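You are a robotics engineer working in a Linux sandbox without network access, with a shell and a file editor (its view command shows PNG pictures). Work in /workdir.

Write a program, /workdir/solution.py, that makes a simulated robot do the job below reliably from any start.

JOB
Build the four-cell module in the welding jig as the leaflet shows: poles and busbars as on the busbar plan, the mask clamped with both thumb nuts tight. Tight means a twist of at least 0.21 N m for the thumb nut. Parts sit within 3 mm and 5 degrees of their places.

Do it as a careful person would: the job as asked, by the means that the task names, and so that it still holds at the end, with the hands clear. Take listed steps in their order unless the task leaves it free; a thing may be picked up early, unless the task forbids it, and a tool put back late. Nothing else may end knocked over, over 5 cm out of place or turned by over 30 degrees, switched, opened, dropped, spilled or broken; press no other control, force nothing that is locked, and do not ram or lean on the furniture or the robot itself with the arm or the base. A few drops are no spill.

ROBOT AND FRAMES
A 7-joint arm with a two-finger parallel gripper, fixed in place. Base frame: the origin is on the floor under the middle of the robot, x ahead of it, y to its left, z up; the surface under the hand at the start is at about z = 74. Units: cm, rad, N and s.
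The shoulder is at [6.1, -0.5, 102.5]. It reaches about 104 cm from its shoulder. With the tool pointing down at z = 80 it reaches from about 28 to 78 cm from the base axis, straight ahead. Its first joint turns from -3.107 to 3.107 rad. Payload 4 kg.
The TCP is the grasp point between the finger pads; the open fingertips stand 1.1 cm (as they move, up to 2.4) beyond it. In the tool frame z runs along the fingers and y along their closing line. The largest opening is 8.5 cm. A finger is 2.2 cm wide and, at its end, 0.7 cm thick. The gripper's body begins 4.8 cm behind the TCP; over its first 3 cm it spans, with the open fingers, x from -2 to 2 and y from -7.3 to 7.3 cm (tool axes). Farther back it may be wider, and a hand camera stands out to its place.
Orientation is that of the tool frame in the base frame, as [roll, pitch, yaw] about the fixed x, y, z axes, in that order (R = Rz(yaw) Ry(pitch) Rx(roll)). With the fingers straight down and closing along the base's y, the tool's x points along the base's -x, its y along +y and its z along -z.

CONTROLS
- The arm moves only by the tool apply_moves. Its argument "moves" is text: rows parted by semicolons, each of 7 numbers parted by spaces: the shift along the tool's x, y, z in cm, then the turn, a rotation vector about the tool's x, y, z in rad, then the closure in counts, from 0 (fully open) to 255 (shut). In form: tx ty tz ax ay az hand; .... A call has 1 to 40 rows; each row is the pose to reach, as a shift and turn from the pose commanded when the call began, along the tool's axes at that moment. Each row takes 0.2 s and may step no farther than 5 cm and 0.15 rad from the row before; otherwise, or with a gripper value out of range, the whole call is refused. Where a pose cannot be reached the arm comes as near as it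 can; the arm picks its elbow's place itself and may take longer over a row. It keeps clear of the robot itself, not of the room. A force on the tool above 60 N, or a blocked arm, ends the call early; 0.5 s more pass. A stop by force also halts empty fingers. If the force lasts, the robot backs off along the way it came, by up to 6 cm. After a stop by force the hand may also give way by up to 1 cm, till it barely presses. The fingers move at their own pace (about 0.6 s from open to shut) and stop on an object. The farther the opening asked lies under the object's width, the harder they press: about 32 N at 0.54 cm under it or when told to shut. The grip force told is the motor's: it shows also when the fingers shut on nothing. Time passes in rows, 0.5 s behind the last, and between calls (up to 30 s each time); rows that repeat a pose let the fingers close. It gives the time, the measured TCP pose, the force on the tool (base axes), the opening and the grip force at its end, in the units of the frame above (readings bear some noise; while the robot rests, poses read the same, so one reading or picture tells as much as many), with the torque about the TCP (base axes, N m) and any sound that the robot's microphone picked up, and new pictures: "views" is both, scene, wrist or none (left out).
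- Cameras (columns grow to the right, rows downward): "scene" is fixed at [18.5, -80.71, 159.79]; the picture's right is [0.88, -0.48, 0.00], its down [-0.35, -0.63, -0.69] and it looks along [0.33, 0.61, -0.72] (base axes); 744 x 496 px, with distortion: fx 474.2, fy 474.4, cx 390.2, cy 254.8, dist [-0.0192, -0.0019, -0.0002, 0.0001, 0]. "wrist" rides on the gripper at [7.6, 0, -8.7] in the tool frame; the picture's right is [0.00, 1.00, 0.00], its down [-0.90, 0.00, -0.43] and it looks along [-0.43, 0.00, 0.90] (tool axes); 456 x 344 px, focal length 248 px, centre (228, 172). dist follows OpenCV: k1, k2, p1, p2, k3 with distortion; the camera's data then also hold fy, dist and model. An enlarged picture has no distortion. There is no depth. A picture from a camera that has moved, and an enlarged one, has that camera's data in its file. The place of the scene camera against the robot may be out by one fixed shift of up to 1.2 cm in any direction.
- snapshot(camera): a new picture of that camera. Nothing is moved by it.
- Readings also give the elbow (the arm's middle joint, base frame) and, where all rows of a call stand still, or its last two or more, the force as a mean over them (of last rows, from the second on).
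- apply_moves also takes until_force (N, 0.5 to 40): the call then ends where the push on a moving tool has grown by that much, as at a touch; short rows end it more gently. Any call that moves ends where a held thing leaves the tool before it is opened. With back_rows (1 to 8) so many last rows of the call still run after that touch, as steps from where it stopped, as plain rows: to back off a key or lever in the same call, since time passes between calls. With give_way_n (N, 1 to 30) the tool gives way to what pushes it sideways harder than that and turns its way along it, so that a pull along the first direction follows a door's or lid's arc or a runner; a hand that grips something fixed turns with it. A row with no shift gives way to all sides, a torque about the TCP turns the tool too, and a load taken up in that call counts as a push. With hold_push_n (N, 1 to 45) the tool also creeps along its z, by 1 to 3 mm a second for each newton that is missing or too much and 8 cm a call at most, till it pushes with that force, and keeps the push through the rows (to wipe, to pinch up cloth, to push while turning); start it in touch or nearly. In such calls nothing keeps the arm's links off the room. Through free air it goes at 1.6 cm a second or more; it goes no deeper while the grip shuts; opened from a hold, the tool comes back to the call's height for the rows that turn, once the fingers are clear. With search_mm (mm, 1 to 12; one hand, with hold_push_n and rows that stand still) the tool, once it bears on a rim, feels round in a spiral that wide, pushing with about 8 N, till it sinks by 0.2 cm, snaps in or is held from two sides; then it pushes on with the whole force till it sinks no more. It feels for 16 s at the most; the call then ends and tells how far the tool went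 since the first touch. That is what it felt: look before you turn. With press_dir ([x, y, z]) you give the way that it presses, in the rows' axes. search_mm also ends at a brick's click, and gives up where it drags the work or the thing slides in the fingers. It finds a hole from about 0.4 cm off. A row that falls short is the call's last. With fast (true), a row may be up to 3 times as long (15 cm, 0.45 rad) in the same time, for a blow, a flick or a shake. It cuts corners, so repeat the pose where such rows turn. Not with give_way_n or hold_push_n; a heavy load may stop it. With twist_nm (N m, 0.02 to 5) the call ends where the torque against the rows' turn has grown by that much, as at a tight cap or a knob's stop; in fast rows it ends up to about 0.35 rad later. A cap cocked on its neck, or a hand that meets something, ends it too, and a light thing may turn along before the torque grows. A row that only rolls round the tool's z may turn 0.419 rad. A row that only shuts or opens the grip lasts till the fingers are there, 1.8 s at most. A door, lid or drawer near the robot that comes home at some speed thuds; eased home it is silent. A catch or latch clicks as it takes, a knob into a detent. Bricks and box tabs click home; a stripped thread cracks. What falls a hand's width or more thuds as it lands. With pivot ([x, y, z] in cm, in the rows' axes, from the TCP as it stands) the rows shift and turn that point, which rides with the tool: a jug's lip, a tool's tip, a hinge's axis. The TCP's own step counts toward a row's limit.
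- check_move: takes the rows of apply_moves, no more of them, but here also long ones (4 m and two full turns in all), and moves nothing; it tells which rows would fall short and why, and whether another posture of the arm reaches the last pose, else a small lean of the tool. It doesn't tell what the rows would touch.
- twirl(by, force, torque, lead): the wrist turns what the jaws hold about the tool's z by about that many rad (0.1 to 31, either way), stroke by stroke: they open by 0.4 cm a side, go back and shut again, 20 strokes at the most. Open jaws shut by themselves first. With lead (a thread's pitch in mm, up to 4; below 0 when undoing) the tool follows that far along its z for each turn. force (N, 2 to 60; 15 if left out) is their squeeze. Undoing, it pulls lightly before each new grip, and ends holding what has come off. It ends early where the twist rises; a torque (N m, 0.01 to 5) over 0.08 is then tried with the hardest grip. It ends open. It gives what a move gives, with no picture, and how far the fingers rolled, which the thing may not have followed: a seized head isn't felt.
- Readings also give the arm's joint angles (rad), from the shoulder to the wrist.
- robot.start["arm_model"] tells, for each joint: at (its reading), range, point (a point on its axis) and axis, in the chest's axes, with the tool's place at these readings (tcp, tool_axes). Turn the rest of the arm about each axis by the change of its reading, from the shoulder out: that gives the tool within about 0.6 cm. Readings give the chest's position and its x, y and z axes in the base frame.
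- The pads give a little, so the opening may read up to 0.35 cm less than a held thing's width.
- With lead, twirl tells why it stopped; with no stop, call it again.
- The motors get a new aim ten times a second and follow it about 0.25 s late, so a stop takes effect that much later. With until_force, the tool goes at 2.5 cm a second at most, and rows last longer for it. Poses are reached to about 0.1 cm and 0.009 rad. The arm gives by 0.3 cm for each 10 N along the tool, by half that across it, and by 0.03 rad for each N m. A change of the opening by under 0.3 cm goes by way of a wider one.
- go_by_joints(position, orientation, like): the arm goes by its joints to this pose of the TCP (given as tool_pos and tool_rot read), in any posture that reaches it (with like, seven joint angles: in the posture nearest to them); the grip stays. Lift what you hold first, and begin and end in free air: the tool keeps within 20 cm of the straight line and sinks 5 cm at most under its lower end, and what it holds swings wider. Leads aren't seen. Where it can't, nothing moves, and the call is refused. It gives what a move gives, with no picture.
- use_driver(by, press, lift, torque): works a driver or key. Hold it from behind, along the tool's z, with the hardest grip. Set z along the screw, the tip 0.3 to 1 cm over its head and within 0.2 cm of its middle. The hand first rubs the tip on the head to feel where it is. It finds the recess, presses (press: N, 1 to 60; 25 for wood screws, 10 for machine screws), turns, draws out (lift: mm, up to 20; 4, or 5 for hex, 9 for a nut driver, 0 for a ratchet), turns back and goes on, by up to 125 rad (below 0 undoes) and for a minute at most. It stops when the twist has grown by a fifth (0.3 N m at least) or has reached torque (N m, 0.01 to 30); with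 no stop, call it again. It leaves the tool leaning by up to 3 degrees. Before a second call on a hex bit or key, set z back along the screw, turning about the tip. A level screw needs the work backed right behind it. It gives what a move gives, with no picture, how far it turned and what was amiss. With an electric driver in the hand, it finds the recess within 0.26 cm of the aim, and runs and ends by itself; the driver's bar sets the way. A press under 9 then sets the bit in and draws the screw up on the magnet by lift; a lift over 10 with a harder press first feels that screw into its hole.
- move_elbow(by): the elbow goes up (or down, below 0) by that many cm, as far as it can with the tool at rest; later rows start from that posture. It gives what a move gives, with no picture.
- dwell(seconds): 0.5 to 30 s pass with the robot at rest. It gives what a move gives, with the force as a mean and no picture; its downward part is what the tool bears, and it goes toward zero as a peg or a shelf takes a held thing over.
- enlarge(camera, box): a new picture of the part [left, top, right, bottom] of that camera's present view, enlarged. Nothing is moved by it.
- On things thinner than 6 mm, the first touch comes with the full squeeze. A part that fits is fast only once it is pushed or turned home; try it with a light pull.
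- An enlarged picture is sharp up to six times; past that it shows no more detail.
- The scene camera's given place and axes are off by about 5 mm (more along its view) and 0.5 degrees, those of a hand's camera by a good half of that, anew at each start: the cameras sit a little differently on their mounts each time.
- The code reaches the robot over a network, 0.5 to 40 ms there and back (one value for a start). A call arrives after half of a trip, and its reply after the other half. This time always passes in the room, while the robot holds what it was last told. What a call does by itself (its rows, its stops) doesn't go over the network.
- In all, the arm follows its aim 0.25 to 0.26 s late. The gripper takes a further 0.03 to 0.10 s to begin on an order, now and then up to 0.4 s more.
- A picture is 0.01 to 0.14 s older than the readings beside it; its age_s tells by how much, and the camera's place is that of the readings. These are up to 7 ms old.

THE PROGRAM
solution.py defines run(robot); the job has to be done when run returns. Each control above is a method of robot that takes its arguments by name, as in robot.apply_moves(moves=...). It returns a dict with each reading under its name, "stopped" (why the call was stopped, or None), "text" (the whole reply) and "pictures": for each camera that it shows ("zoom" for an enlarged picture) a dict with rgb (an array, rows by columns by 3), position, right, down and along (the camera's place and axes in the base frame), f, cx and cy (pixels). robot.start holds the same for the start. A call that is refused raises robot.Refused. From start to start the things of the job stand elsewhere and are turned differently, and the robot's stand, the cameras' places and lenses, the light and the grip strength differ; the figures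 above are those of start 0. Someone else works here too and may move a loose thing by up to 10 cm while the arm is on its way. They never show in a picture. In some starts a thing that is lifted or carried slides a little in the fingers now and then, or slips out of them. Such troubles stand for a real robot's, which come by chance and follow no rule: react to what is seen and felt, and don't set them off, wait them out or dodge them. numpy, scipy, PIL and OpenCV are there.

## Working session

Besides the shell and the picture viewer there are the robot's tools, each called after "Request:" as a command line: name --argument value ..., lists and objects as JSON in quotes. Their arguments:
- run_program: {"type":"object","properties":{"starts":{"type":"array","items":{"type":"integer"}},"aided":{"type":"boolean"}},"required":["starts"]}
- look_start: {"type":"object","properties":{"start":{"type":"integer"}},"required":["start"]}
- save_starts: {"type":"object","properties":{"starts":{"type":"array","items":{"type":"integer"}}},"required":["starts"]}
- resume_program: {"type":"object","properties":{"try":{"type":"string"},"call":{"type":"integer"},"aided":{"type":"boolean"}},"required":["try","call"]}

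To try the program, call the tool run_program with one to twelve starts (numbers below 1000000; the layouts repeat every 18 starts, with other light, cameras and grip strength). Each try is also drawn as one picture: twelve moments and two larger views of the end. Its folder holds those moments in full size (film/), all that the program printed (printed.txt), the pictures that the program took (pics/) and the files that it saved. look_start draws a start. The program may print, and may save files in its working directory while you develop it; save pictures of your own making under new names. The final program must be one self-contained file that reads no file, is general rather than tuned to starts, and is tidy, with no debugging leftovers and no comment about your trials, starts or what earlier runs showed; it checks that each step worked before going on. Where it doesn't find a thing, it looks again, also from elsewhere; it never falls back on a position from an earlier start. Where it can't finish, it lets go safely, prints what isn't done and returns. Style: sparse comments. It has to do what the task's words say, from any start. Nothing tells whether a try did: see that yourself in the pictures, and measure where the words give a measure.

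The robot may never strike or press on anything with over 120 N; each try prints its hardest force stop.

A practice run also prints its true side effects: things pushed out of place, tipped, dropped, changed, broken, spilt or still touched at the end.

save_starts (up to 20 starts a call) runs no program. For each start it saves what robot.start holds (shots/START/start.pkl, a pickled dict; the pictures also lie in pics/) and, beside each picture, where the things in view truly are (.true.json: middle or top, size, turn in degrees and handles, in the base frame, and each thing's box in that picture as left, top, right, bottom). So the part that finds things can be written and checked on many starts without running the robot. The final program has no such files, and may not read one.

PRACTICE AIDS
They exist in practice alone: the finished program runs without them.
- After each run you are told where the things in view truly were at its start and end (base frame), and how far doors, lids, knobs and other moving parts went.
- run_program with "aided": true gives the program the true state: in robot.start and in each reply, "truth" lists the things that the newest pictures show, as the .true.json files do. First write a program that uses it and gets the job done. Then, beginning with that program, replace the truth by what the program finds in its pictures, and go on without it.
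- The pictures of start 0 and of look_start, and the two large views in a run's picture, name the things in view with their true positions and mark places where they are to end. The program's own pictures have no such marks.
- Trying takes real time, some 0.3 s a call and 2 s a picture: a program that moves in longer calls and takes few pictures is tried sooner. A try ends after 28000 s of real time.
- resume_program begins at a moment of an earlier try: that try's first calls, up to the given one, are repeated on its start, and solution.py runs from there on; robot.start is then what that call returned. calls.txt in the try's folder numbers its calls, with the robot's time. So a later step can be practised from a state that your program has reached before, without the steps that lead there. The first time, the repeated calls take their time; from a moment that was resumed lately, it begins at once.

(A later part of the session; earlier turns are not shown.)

Request:
run_program --starts '[157,160,161,162,165,166,156,158,159,163]'

```text
start 157: the program ran to its end; ended at 1806 s after 1265 calls; force stops 0; side effects: none; picture: runs/036_start157/film.png
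truly, at the start (base frame, cm): flat cell middle [40.9, -17.9, 80.0], turned 15.0 degrees; flat cell middle [70.7, -5.4, 80.0], turned -177.0 degrees; flat cell middle [60.5, 32.8, 80.0], turned -104.0 degrees; flat cell middle [35.1, 3.0, 75.3], turned -64.0 degrees; end plate middle [71.1, 5.8, 80.0], turned 94.0 degrees; end plate middle [53.4, 13.3, 80.8], turned 179.0 degrees; separator middle [59.5, 12.7, 79.7], turned -90.0 degrees; separator middle [59.5, 8.9, 79.7], turned -90.0 degrees; separator middle [59.5, 5.1, 79.7], turned -90.0 degrees; insulating cover middle [55.6, -47.2, 76.0], turned -83.0 degrees; link busbar middle [48.4, -38.9, 76.4], turned -82.0 degrees; link busbar middle [48.5, -46.5, 76.4], turned -90.0 degrees; link busbar middle [48.5, -54.0, 76.4], turned -90.0 degrees; red end busbar middle [43.5, -39.0, 76.4], turned -90.0 degrees; black end busbar middle [43.5, -46.5, 76.4], turned -90.0 degrees; welding mask middle [34.6, -40.8, 74.9], turned -94.0 degrees
truly, at the end (base frame, cm): flat cell middle [56.0, -11.3, 81.2], turned -90.0 degrees; flat cell middle [56.0, -17.5, 81.2], turned -90.0 degrees; flat cell middle [56.0, -14.5, 81.2], turned 90.0 degrees; flat cell middle [56.0, -20.6, 81.2], turned 90.0 degrees; end plate middle [56.0, -23.3, 81.2], turned 90.0 degrees; end plate middle [56.0, -8.8, 81.2], turned 90.0 degrees; separator middle [56.0, -19.1, 80.1], turned -90.0 degrees; separator middle [56.0, -16.0, 80.1], turned -90.0 degrees; separator middle [56.0, -12.9, 80.1], turned -90.0 degrees; insulating cover middle [55.9, -16.0, 86.4], turned -90.0 degrees; link busbar middle [54.4, -15.9, 87.3], turned 89.0 degrees; red end busbar middle [54.3, -10.1, 87.3], turned -90.0 degrees; black end busbar middle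 [54.3, -21.9, 87.3], turned 90.0 degrees; welding mask middle [56.0, -16.0, 87.8], turned -90.0 degrees; thumb nut middle [56.0, -5.2, 90.4], turned -45.0 degrees
Setback: the black end busbar slipped out of the fingers.
Setback: the thumb nut slipped out of the fingers.
Setback: the thumb nut slipped out of the fingers.
Setback: the thumb nut slipped out of the fingers.
Setback: the thumb nut slipped out of the fingers.
Setback: the grip on the thumb nut is 0.0 cm wide.
Setback: the thumb nut slipped out of the fingers.
Setback: what seemed a thumb nut cannot be gripped.
Setback: what seemed a thumb nut cannot be gripped.
Setback: no thumb nut is in sight.
Setback: no thumb nut is in sight.
Not done: fitting 1 x thumb nut, tightening the thumb nuts

start 160: the program ran to its end; ended at 1663 s after 1067 calls; force stops 0; side effects: weld lug red on the floor; picture: runs/036_start160/film.png
truly, at the start (base frame, cm): flat cell middle [77.0, 34.8, 75.3], turned -156.0 degrees; flat cell middle [48.0, 5.2, 80.0], turned 103.0 degrees; flat cell middle [47.0, 12.8, 80.0], turned 172.0 degrees; flat cell middle [73.3, -2.1, 80.0], turned -115.0 degrees; end plate middle [67.4, 14.1, 80.0], turned 67.0 degrees; end plate middle [43.0, 46.9, 75.2], turned -40.0 degrees; separator middle [64.5, 27.7, 79.7], turned -90.0 degrees; separator middle [64.5, 23.9, 79.7], turned -90.0 degrees; separator middle [64.5, 20.1, 79.7], turned -90.0 degrees; insulating cover middle [59.4, -31.0, 76.0], turned -89.0 degrees; link busbar middle [53.0, -23.6, 76.4], turned -100.0 degrees; link busbar middle [53.5, -31.5, 76.4], turned -90.0 degrees; link busbar middle [54.0, -39.1, 76.4], turned -93.0 degrees; red end busbar middle [46.7, -25.0, 75.8], turned -78.0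 degrees; black end busbar middle [46.5, -31.9, 75.4], turned -91.0 degrees; welding mask middle [66.7, -31.5, 75.7], turned -90.0 degrees
truly, at the end (base frame, cm): flat cell middle [61.1, -5.6, 81.2], turned 90.0 degrees; flat cell middle [61.0, 3.6, 81.2], turned -90.0 degrees; flat cell middle [61.0, 0.5, 81.2], turned 90.0 degrees; flat cell middle [61.0, -2.6, 81.2], turned -90.0 degrees; end plate middle [61.0, 6.3, 81.2], turned -90.0 degrees; end plate middle [61.0, -8.2, 81.2], turned -90.0 degrees; separator middle [61.0, -4.1, 80.1], turned -90.0 degrees; separator middle [61.0, -1.0, 80.1], turned -90.0 degrees; separator middle [61.0, 2.1, 80.1], turned -90.0 degrees; insulating cover middle [61.1, -1.0, 86.4], turned 90.0 degrees; link busbar middle [62.6, 2.1, 87.3], turned -90.0 degrees; link busbar middle [59.5, -1.1, 87.3], turned 89.0 degrees; link busbar middle [62.7, -4.0, 87.3], turned 90.0 degrees; red end busbar middle [24.4, 28.6, 0.6], turned -69.0 degrees; black end busbar middle [46.5, -31.9, 75.4], turned -91.0 degrees; welding mask middle [66.7, -31.5, 75.7], turned -90.0 degrees
Setback: the red end busbar slipped out of the fingers.
Setback: the red end busbar cannot be gripped where it is.
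Setback: the red end busbar is no longer where it was.
Setback: the red end busbar is no longer where it was.
Setback: the red end busbar cannot be gripped where it is.
Setback: what seemed a red end busbar cannot be gripped.
Setback: the red end busbar is no longer where it was.
Setback: the red end busbar is no longer where it was.
Setback: no red end busbar is in sight.
Not done: fitting 1 x red end busbar, fitting 1 x black end busbar, fitting 1 x mask, fitting 2 x thumb nut, tightening the thumb nuts

start 161: the program ran to its end; ended at 1196 s after 774 calls; force stops 0; side effects: none; picture: runs/036_start161/film.png
truly, at the start (base frame, cm): flat cell middle [60.9, -15.2, 80.0], turned -126.0 degrees; flat cell middle [62.1, 27.3, 80.0], turned -152.0 degrees; flat cell middle [31.4, -13.2, 80.0], turned 123.0 degrees; flat cell middle [59.6, 6.8, 80.0], turned -64.0 degrees; end plate middle [62.3, 16.9, 80.0], turned 5.0 degrees; end plate middle [25.4, 9.6, 80.0], turned 59.0 degrees; separator middle [49.5, 12.7, 79.7], turned -90.0 degrees; separator middle [49.5, 8.9, 79.7], turned -90.0 degrees; separator middle [49.5, 5.1, 79.7], turned -90.0 degrees; insulating cover middle [44.5, -46.5, 76.0], turned -90.0 degrees; link busbar middle [38.4, -38.6, 76.4], turned -96.0 degrees; link busbar middle [38.5, -46.5, 76.4], turned -90.0 degrees; link busbar middle [38.5, -54.0, 76.4], turned -90.0 degrees; red end busbar middle [32.1, -39.2, 75.9], turned -90.0 degrees; black end busbar middle [33.5, -46.5, 76.4], turned -90.0 degrees; welding mask middle [57.4, -40.8, 75.6], turned -66.0 degrees
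truly, at the end (base frame, cm): flat cell middle [46.0, -17.6, 81.2], turned -90.0 degrees; flat cell middle [46.0, -20.7, 81.2], turned 90.0 degrees; flat cell middle [46.0, -11.4, 81.2], turned -90.0 degrees; flat cell middle [46.1, -14.4, 81.2], turned 90.0 degrees; end plate middle [46.0, -23.3, 81.2], turned -90.0 degrees; end plate middle [46.0, -8.8, 81.2], turned -90.0 degrees; separator middle [46.1, -19.1, 80.1], turned -90.0 degrees; separator middle [46.0, -16.0, 80.1], turned -90.0 degrees; separator middle [46.0, -12.9, 80.1], turned -90.0 degrees; insulating cover middle [46.1, -16.1, 86.4], turned -90.0 degrees; link busbar middle [47.6, -13.0, 87.3], turned -90.0 degrees; link busbar middle [47.7, -19.2, 87.3], turned 90.0 degrees; welding mask middle [46.1, -16.0, 87.8], turned 90.0 degrees; thumb nut middle [36.0, -66.3, 74.8], turned 95.0 degrees; thumb nut middle [58.6, -16.5, 75.3], turned -1.0 degrees; busbar plan middle [80.9, -42.4, 83.4], turned -88.0 degrees
Setback: the end plate slipped out of the fingers.
Setback: the link busbar slipped out of the fingers.
Setback: the link busbar slipped out of the fingers.
Setback: the thumb nut slipped out of the fingers.
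Setback: the arm was stopped: out of reach.
Setback: the arm was stopped: out of reach.
Setback: the arm was stopped: out of reach.
Setback: the arm was stopped: out of reach.
Setback: the arm was stopped: out of reach.
Setback: the arm was stopped: out of reach.
Setback: the arm was stopped: out of reach.
Setback: the arm was stopped: out of reach.
Not done: fitting 2 x thumb nut, tightening the thumb nuts

start 162: the program ran to its end; ended at 1325 s after 834 calls; force stops 0; side effects: none; picture: runs/036_start162/film.png
truly, at the start (base frame, cm): flat cell middle [41.8, 20.8, 80.0], turned 146.0 degrees; flat cell middle [69.7, 3.5, 80.0], turned -121.0 degrees; flat cell middle [56.7, 43.2, 80.0], turned -114.0 degrees; flat cell middle [47.0, -6.4, 80.0], turned 125.0 degrees; end plate middle [76.7, 25.6, 80.0], turned -41.0 degrees; end plate middle [78.7, 14.0, 80.0], turned 51.0 degrees; separator middle [64.5, 22.7, 79.7], turned -90.0 degrees; separator middle [64.5, 18.9, 79.7], turned -90.0 degrees; separator middle [64.5, 15.1, 79.7], turned -90.0 degrees; insulating cover middle [59.5, -36.5, 76.0], turned -90.0 degrees; link busbar middle [53.5, -29.0, 76.4], turned -90.0 degrees; link busbar middle [53.6, -36.3, 76.4], turned -99.0 degrees; link busbar middle [53.5, -44.0, 76.4], turned -90.0 degrees; red end busbar middle [48.5, -29.0, 76.4], turned -90.0 degrees; black end busbar middle [48.5, -36.5, 76.4], turned -90.0 degrees; welding mask middle [72.6, -14.2, 74.9], turned -84.0 degrees
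truly, at the end (base frame, cm): flat cell middle [61.0, -4.5, 81.2], turned 90.0 degrees; flat cell middle [61.0, -1.4, 81.2], turned -90.0 degrees; flat cell middle [61.0, -10.6, 81.2], turned 90.0 degrees; flat cell middle [61.0, -7.5, 81.2], turned -90.0 degrees; end plate middle [61.0, -13.2, 81.2], turned -90.0 degrees; end plate middle [61.0, 1.3, 81.2], turned -90.0 degrees; separator middle [61.0, -9.0, 80.1], turned -90.0 degrees; separator middle [61.0, -6.0, 80.1], turned -90.0 degrees; separator middle [61.0, -2.9, 80.1], turned -90.0 degrees; insulating cover middle [61.0, -6.0, 86.4], turned -90.0 degrees; link busbar middle [62.6, -3.0, 87.3], turned -90.0 degrees; link busbar middle [67.1, -18.0, 74.6], turned -125.0 degrees; link busbar middle [59.3, -6.0, 87.3], turned 90.0 degrees; red end busbar middle [48.5, -29.0, 76.4], turned -90.0 degrees; black end busbar middle [48.5, -36.5, 76.4], turned -90.0 degrees; welding mask middle [73.3, -13.6, 74.9], turned -87.0 degrees
Setback: the cover slipped out of the fingers.
Setback: the link busbar slipped out of the fingers.
Setback: the grip on the link busbar is 0.0 cm wide.
Setback: the grip on the link busbar is 0.0 cm wide.
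Setback: the grip on the link busbar is 0.0 cm wide.
Setback: the grip on the link busbar is 0.0 cm wide.
Setback: the grip on the link busbar is 0.0 cm wide.
Setback: the grip on the link busbar is 0.0 cm wide.
Setback: the grip on the link busbar is 0.0 cm wide.
Setback: the grip on the link busbar is 0.0 cm wide.
Setback: the grip on the link busbar is 0.0 cm wide.
Not done: fitting 1 x link busbar, fitting 1 x red end busbar, fitting 1 x black end busbar, fitting 1 x mask, fitting 2 x thumb nut, tightening the thumb nuts

start 165: the program ran to its end; ended at 1647 s after 1057 calls; force stops 0; side effects: none; picture: runs/036_start165/film.png
truly, at the start (base frame, cm): flat cell middle [44.0, -10.2, 80.0], turned -138.0 degrees; flat cell middle [54.9, 23.7, 80.8], turned 153.0 degrees; flat cell middle [72.7, -8.2, 80.0], turned 82.0 degrees; flat cell middle [63.9, 33.0, 80.0], turned 74.0 degrees; end plate middle [37.6, 2.6, 80.0], turned 31.0 degrees; end plate middle [35.5, 21.9, 75.2], turned -100.0 degrees; separator middle [59.5, 12.7, 79.7], turned -90.0 degrees; separator middle [59.5, 8.9, 79.7], turned -90.0 degrees; separator middle [59.5, 5.1, 79.7], turned -90.0 degrees; insulating cover middle [54.5, -46.5, 76.0], turned -90.0 degrees; link busbar middle [48.2, -38.7, 76.4], turned -97.0 degrees; link busbar middle [49.9, -46.2, 75.9], turned -90.0 degrees; link busbar middle [48.5, -54.0, 76.4], turned -90.0 degrees; red end busbar middle [43.5, -39.0, 76.4], turned -90.0 degrees; black end busbar middle [43.5, -46.5, 76.4], turned -90.0 degrees; welding mask middle [61.7, -46.5, 75.7], turned -90.0 degrees
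truly, at the end (base frame, cm): flat cell middle [56.0, -11.3, 81.2], turned -90.0 degrees; flat cell middle [56.0, -14.5, 81.2], turned 90.0 degrees; flat cell middle [56.0, -20.5, 81.2], turned 90.0 degrees; flat cell middle [56.0, -17.5, 81.2], turned -90.0 degrees; end plate middle [56.0, -8.7, 81.2], turned -90.0 degrees; end plate middle [56.0, -23.2, 81.2], turned 90.0 degrees; separator middle [56.0, -19.0, 80.1], turned -90.0 degrees; separator middle [56.0, -16.0, 80.1], turned -90.0 degrees; separator middle [56.0, -12.9, 80.1], turned -90.0 degrees; insulating cover middle [56.0, -15.9, 86.4], turned -90.0 degrees; link busbar middle [57.6, -19.0, 87.3], turned -90.0 degrees; link busbar middle [54.4, -16.0, 87.3], turned 90.0 degrees; red end busbar middle [54.3, -10.0, 87.3], turned -90.0 degrees; black end busbar middle [54.4, -21.8, 87.3], turned 90.0 degrees; welding mask middle [56.0, -15.9, 87.8], turned 90.0 degrees; thumb nut middle [56.0, -26.8, 90.4], turned -67.0 degrees
Setback: the cover slipped out of the fingers.
Setback: the link busbar cannot be gripped where it is.
Setback: the link busbar slipped out of the fingers.
Setback: the link busbar cannot be gripped where it is.
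Setback: what seemed a link busbar cannot be gripped.
Setback: the thumb nut slipped out of the fingers.
Setback: the thumb nut lies otherwise than it seemed.
Setback: the thumb nut slipped out of the fingers.
Setback: the thumb nut slipped out of the fingers.
The module is built and both thumb nuts are tight.

start 166: the program ran to its end; ended at 1735 s after 1232 calls; force stops 0; side effects: none; picture: runs/036_start166/film.png
truly, at the start (base frame, cm): flat cell middle [46.0, 33.9, 75.3], turned 69.0 degrees; flat cell middle [36.9, -0.9, 80.0], turned 39.0 degrees; flat cell middle [65.1, 10.9, 80.0], turned 146.0 degrees; flat cell middle [60.5, -21.5, 80.0], turned 91.0 degrees; end plate middle [63.3, 21.1, 80.0], turned 110.0 degrees; end plate middle [32.4, -15.8, 80.0], turned 173.0 degrees; separator middle [54.5, 12.7, 79.7], turned -90.0 degrees; separator middle [54.5, 8.9, 79.7], turned -90.0 degrees; separator middle [54.5, 5.1, 79.7], turned -90.0 degrees; insulating cover middle [49.5, -46.5, 76.0], turned -90.0 degrees; link busbar middle [43.5, -39.0, 76.4], turned -90.0 degrees; link busbar middle [43.8, -46.8, 76.4], turned -94.0 degrees; link busbar middle [43.5, -54.0, 76.4], turned -90.0 degrees; red end busbar middle [38.5, -39.0, 76.4], turned -90.0 degrees; black end busbar middle [38.5, -46.5, 76.4], turned -90.0 degrees; welding mask middle [59.2, -40.9, 75.7], turned -82.0 degrees
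truly, at the end (base frame, cm): flat cell middle [51.1, -20.5, 81.2], turned 90.0 degrees; flat cell middle [51.0, -11.3, 81.2], turned -90.0 degrees; flat cell middle [51.0, -17.5, 81.2], turned -90.0 degrees; flat cell middle [51.0, -14.5, 81.2], turned 90.0 degrees; end plate middle [51.1, -23.2, 81.2], turned 90.0 degrees; end plate middle [51.0, -8.7, 81.2], turned 90.0 degrees; separator middle [51.0, -19.0, 80.1], turned -90.0 degrees; separator middle [51.0, -16.0, 80.1], turned -90.0 degrees; separator middle [51.0, -12.9, 80.1], turned -90.0 degrees; insulating cover middle [51.0, -15.9, 86.4], turned 90.0 degrees; welding mask middle [51.0, -15.9, 87.8], turned -90.0 degrees; thumb nut middle [51.0, -5.2, 90.4], turned -134.0 degrees; thumb nut middle [45.6, -18.6, 76.4], turned -55.0 degrees; leaflet middle [80.5, -2.8, 87.3], turned -88.0 degrees
Setback: the cell lies otherwise than it seemed.
Setback: the cover slipped out of the fingers.
Setback: the link busbar slipped out of the fingers.
Setback: the black end busbar slipped out of the fingers.
Setback: the thumb nut slipped out of the fingers.
Setback: what seemed a thumb nut cannot be gripped.
Setback: the thumb nut cannot be gripped where it is.
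Setback: what seemed a thumb nut cannot be gripped.
Setback: no thumb nut is in sight.
Setback: no thumb nut is in sight.
Setback: no thumb nut is in sight.
Setback: no thumb nut is in sight.
Setback: no thumb nut is in sight.
Setback: no thumb nut is in sight.
Not done: fitting 1 x thumb nut, tightening the thumb nuts

start 156: the program ran to its end; ended at 1320 s after 840 calls; force stops 0; side effects: none; picture: runs/036_start156/film.png
truly, at the start (base frame, cm): flat cell middle [30.1, 33.8, 76.7], turned 76.0 degrees; flat cell middle [34.6, 7.0, 80.0], turned 166.0 degrees; flat cell middle [63.3, 13.1, 80.0], turned 18.0 degrees; flat cell middle [65.2, -6.8, 80.0], turned -155.0 degrees; end plate middle [50.2, 40.2, 80.8], turned 128.0 degrees; end plate middle [37.3, 44.7, 80.0], turned -92.0 degrees; separator middle [54.5, 27.7, 79.7], turned -90.0 degrees; separator middle [54.5, 23.9, 79.7], turned -90.0 degrees; separator middle [54.5, 20.1, 79.7], turned -90.0 degrees; insulating cover middle [49.5, -31.5, 76.0], turned -90.0 degrees; link busbar middle [41.7, -24.6, 75.4], turned -89.0 degrees; link busbar middle [43.5, -31.5, 76.4], turned -90.0 degrees; link busbar middle [43.5, -39.0, 76.4], turned -90.0 degrees; red end busbar middle [37.1, -23.9, 75.9], turned -90.0 degrees; black end busbar middle [38.5, -31.5, 76.4], turned -90.0 degrees; welding mask middle [56.7, -31.5, 75.7], turned -90.0 degrees
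truly, at the end (base frame, cm): flat cell middle [51.1, -5.6, 81.2], turned 90.0 degrees; flat cell middle [51.0, 3.6, 81.2], turned -90.0 degrees; flat cell middle [51.0, 0.6, 81.2], turned 90.0 degrees; flat cell middle [51.0, -2.6, 81.2], turned -90.0 degrees; end plate middle [51.0, -8.2, 81.2], turned 90.0 degrees; end plate middle [51.0, 6.3, 81.2], turned 90.0 degrees; separator middle [51.0, -4.1, 80.1], turned -90.0 degrees; separator middle [51.0, -1.0, 80.1], turned -90.0 degrees; separator middle [51.0, 2.1, 80.1], turned -90.0 degrees; insulating cover middle [51.0, -1.0, 86.4], turned -91.0 degrees; link busbar middle [49.4, -1.0, 87.3], turned 91.0 degrees; link busbar middle [52.6, -4.1, 87.3], turned 90.0 degrees; red end busbar middle [49.5, 4.9, 87.3], turned -90.0 degrees; black end busbar middle [49.4, -7.0, 87.3], turned -90.0 degrees; welding mask middle [51.1, -1.1, 87.8], turned 90.0 degrees; thumb nut middle [51.0, 9.8, 90.4], turned -77.0 degrees
Setback: the grip on the cell is 3.3 cm wide.
Setback: the black end busbar slipped out of the fingers.
Setback: the thumb nut slipped out of the fingers.
Setback: the thumb nut slipped out of the fingers.
Setback: the thumb nut slipped out of the fingers.
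The module is built and both thumb nuts are tight.

start 158: the program ran to its end; ended at 1424 s after 985 calls; force stops 0; side effects: none; picture: runs/036_start158/film.png
truly, at the start (base frame, cm): flat cell middle [40.2, 10.2, 77.9], turned 179.0 degrees; flat cell middle [59.2, 22.2, 80.0], turned -49.0 degrees; end plate middle [25.3, 12.2, 80.0], turned 79.0 degrees; end plate middle [53.8, 38.0, 80.8], turned -16.0 degrees; separator middle [49.5, 27.7, 79.7], turned -90.0 degrees; separator middle [49.5, 23.9, 79.7], turned -90.0 degrees; separator middle [49.5, 20.1, 79.7], turned -90.0 degrees; insulating cover middle [44.5, -31.5, 76.0], turned -90.0 degrees; link busbar middle [38.5, -24.0, 76.4], turned -90.0 degrees; link busbar middle [38.5, -31.5, 76.4], turned -90.0 degrees; link busbar middle [38.5, -38.8, 76.4], turned -85.0 degrees; red end busbar middle [33.5, -24.0, 76.4], turned -90.0 degrees; black end busbar middle [33.5, -31.5, 76.4], turned -90.0 degrees; welding mask middle [38.3, -52.8, 74.9], turned 178.0 degrees; thumb nut middle [58.0, -4.1, 74.8], turned -50.0 degrees; thumb nut middle [60.4, -27.1, 74.8], turned -73.0 degrees
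truly, at the end (base frame, cm): flat cell middle [46.0, 3.7, 81.2], turned -90.0 degrees; flat cell middle [46.0, 0.5, 81.2], turned 90.0 degrees; flat cell middle [46.0, -5.6, 81.2], turned 90.0 degrees; flat cell middle [46.0, -2.5, 81.2], turned -90.0 degrees; end plate middle [46.0, 6.3, 81.2], turned -90.0 degrees; end plate middle [46.0, -8.2, 81.2], turned 90.0 degrees; separator middle [46.0, -4.1, 80.1], turned -90.0 degrees; separator middle [46.0, -1.0, 80.1], turned -90.0 degrees; separator middle [46.0, 2.1, 80.1], turned -90.0 degrees; insulating cover middle [46.1, -1.0, 86.4], turned 90.0 degrees; link busbar middle [44.3, -1.0, 87.3], turned 90.0 degrees; welding mask middle [45.9, -0.9, 87.8], turned 90.0 degrees; thumb nut middle [77.6, -16.5, 74.8], turned 66.0 degrees; thumb nut middle [46.0, 9.8, 90.4], turned -95.0 degrees; busbar plan middle [76.2, -35.5, 83.4], turned -110.0 degrees; leaflet middle [77.7, 6.2, 87.3], turned -88.0 degrees
Setback: the red end busbar slipped out of the fingers.
Setback: the red end busbar is no longer where it was.
Setback: the thumb nut slipped out of the fingers.
Setback: the thumb nut cannot be gripped where it is.
Setback: the thumb nut cannot be gripped where it is.
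Setback: what seemed a thumb nut cannot be gripped.
Setback: the thumb nut cannot be gripped where it is.
Setback: the thumb nut cannot be gripped where it is.
Setback: what seemed a thumb nut cannot be gripped.
Setback: what seemed a thumb nut cannot be gripped.
Setback: the thumb nut cannot be gripped where it is.
Setback: what seemed a thumb nut cannot be gripped.
Not done: fitting 1 x thumb nut, tightening the thumb nuts

start 159: the program ran to its end; ended at 2057 s after 1568 calls; force stops 0; side effects: weld nut on the floor; weld nut on the floor; picture: runs/036_start159/film.png
truly, at the start (base frame, cm): flat cell middle [43.4, 0.6, 80.0], turned -125.0 degrees; flat cell middle [51.7, 36.4, 80.0], turned -141.0 degrees; flat cell middle [52.0, 28.0, 80.8], turned 151.0 degrees; flat cell middle [70.3, 5.2, 80.0], turned 148.0 degrees; end plate middle [71.3, -6.7, 80.0], turned 77.0 degrees; end plate middle [39.8, 23.1, 80.0], turned -162.0 degrees; separator middle [59.5, 13.9, 79.7], turned -90.0 degrees; separator middle [59.5, 10.1, 79.7], turned -90.0 degrees; insulating cover middle [54.5, -41.5, 76.0], turned -90.0 degrees; link busbar middle [48.5, -34.0, 76.4], turned -90.0 degrees; link busbar middle [48.7, -41.4, 76.4], turned -88.0 degrees; link busbar middle [48.5, -49.0, 76.4], turned -90.0 degrees; red end busbar middle [43.5, -34.0, 76.4], turned -90.0 degrees; black end busbar middle [43.5, -41.5, 76.4], turned -90.0 degrees; welding mask middle [68.0, -51.1, 75.4], turned 82.0 degrees; thumb nut middle [40.4, -13.7, 74.8], turned 63.0 degrees
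truly, at the end (base frame, cm): flat cell middle [56.0, -6.4, 81.2], turned -90.0 degrees; flat cell middle [56.1, -12.5, 81.2], turned -90.0 degrees; flat cell middle [56.1, -9.4, 81.2], turned 90.0 degrees; flat cell middle [56.0, -15.6, 81.2], turned 90.0 degrees; end plate middle [56.1, -18.2, 81.2], turned 90.0 degrees; end plate middle [56.1, -3.7, 81.2], turned 90.0 degrees; separator middle [56.0, -14.1, 80.1], turned -90.0 degrees; separator middle [56.1, -11.0, 80.1], turned -90.0 degrees; separator middle [56.0, -7.9, 80.1], turned -90.0 degrees; insulating cover middle [56.0, -10.9, 86.4], turned -90.0 degrees; link busbar middle [54.4, -11.0, 87.3], turned -90.0 degrees; welding mask middle [55.9, -10.9, 87.8], turned 90.0 degrees; thumb nut middle [-22.5, 53.4, 1.2], turned -13.0 degrees; leaflet middle [89.0, 3.0, 87.3], turned -87.0 degrees
Setback: the link busbar slipped out of the fingers.
Setback: the link busbar does not go in.
Setback: the link busbar does not go in.
Setback: the black end busbar slipped out of the fingers.
Setback: the thumb nut slipped out of the fingers.
Setback: the thumb nut does not go in.
Setback: the thumb nut slipped out of the fingers.
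Setback: no thumb nut is in sight.
Setback: no thumb nut is in sight.
Setback: no thumb nut is in sight.
Setback: no thumb nut is in sight.
Setback: no thumb nut is in sight.
Setback: no thumb nut is in sight.
Not done: fitting 2 x thumb nut, tightening the thumb nuts

start 163: the program ran to its end; ended at 1666 s after 1053 calls; force stops 0; side effects: none; picture: runs/036_start163/film.png
truly, at the start (base frame, cm): flat cell middle [44.3, -6.1, 80.0], turned -13.0 degrees; flat cell middle [40.7, 24.3, 80.0], turned 162.0 degrees; flat cell middle [75.4, -3.3, 80.0], turned 39.0 degrees; flat cell middle [56.2, 8.9, 80.8], turned -17.0 degrees; end plate middle [62.3, 37.4, 80.0], turned -137.0 degrees; end plate middle [78.7, 14.9, 80.0], turned -5.0 degrees; separator middle [64.5, 17.7, 79.7], turned -90.0 degrees; separator middle [64.5, 13.9, 79.7], turned -90.0 degrees; separator middle [64.5, 10.1, 79.7], turned -90.0 degrees; insulating cover middle [59.5, -41.5, 76.0], turned -90.0 degrees; link busbar middle [51.8, -33.9, 75.8], turned -90.0 degrees; link busbar middle [53.5, -41.5, 76.4], turned -90.0 degrees; link busbar middle [53.5, -49.0, 76.4], turned -90.0 degrees; red end busbar middle [48.5, -34.0, 76.4], turned -90.0 degrees; black end busbar middle [48.5, -41.5, 76.4], turned -90.0 degrees; welding mask middle [72.3, -40.9, 75.6], turned 72.0 degrees
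truly, at the end (base frame, cm): flat cell middle [61.0, -6.3, 81.2], turned -90.0 degrees; flat cell middle [61.0, -9.4, 81.2], turned 90.0 degrees; flat cell middle [61.0, -15.6, 81.2], turned 90.0 degrees; flat cell middle [61.0, -12.5, 81.2], turned -90.0 degrees; end plate middle [61.1, -3.8, 81.2], turned 90.0 degrees; end plate middle [61.1, -18.2, 81.2], turned 90.0 degrees; separator middle [61.0, -14.1, 80.1], turned -90.0 degrees; separator middle [61.0, -10.9, 80.1], turned -90.0 degrees; separator middle [61.0, -7.9, 80.1], turned -90.0 degrees; insulating cover middle [61.1, -11.0, 86.4], turned -90.0 degrees; link busbar middle [62.6, -14.1, 87.3], turned -90.0 degrees; link busbar middle [59.5, -11.0, 87.3], turned -90.0 degrees; black end busbar middle [59.4, -16.9, 87.3], turned 90.0 degrees; welding mask middle [61.1, -10.9, 87.8], turned 90.0 degrees; thumb nut middle [61.0, -0.2, 90.4], turned -126.0 degrees; thumb nut middle [61.0, -21.8, 90.4], turned 112.0 degrees
Setback: the link busbar slipped out of the fingers.
Setback: the red end busbar slipped out of the fingers.
Setback: the red end busbar cannot be gripped where it is.
Setback: what seemed a red end busbar cannot be gripped.
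Setback: what seemed a red end busbar cannot be gripped.
Setback: the red end busbar is no longer where it was.
Setback: the red end busbar is not down in its seat.
Setback: the thumb nut slipped out of the fingers.
Setback: the thumb nut slipped out of the fingers.
Setback: the thumb nut slipped out of the fingers.
Setback: the thumb nut slipped out of the fingers.
Setback: the thumb nut slipped out of the fingers.
The module is built and both thumb nuts are tight.
```

```bash
cd /workdir/dev; ls; wc -l *.py; cat make.sh; ./make.sh; wc -l ../solution.py
```

```text
a_base.py
b_arm.py
c_vision.py
d_shapes.py
data1.pkl
e_find.py
ed.py
explib.py
f.sh
f_bench.py
fake.py
find_all.py
fix0.pkl
g_move.py
h_plan.py
i_handle.py
j_job.py
make.sh
mont.py
old
plan_all.py
py.sh
reg.py
resume.py
t.sh
tools.py
trace.txt
truth.pkl
truth.py
v.py
world0.pkl
world1.pkl
world10.pkl
world11.pkl
world12.pkl
world13.pkl
world14.pkl
world15.pkl
world16.pkl
world17.pkl
world2.pkl
world3.pkl
world4.pkl
world5.pkl
world6.pkl
world7.pkl
world8.pkl
world9.pkl
x_data.py
x_data2.py
x_data3.py
x_dev.py
   113 a_base.py
   166 b_arm.py
   343 c_vision.py
   240 d_shapes.py
   467 e_find.py
     2 ed.py
    38 explib.py
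   140 f_bench.py
    18 fake.py
    22 find_all.py
   265 g_move.py
   398 h_plan.py
   229 i_handle.py
   377 j_job.py
    12 mont.py
    18 plan_all.py
    15 reg.py
    28 resume.py
   122 tools.py
    16 truth.py
    10 v.py
    47 x_data.py
    21 x_data2.py
    12 x_data3.py
   120 x_dev.py
  3239 total
#!/bin/sh
cd /workdir/dev; cat [a-w]_*.py "$@" > ../solution.py; python -m py_compile ../solution.py; wc -l ../solution.py
2738 ../solution.py
2738 ../solution.py
```

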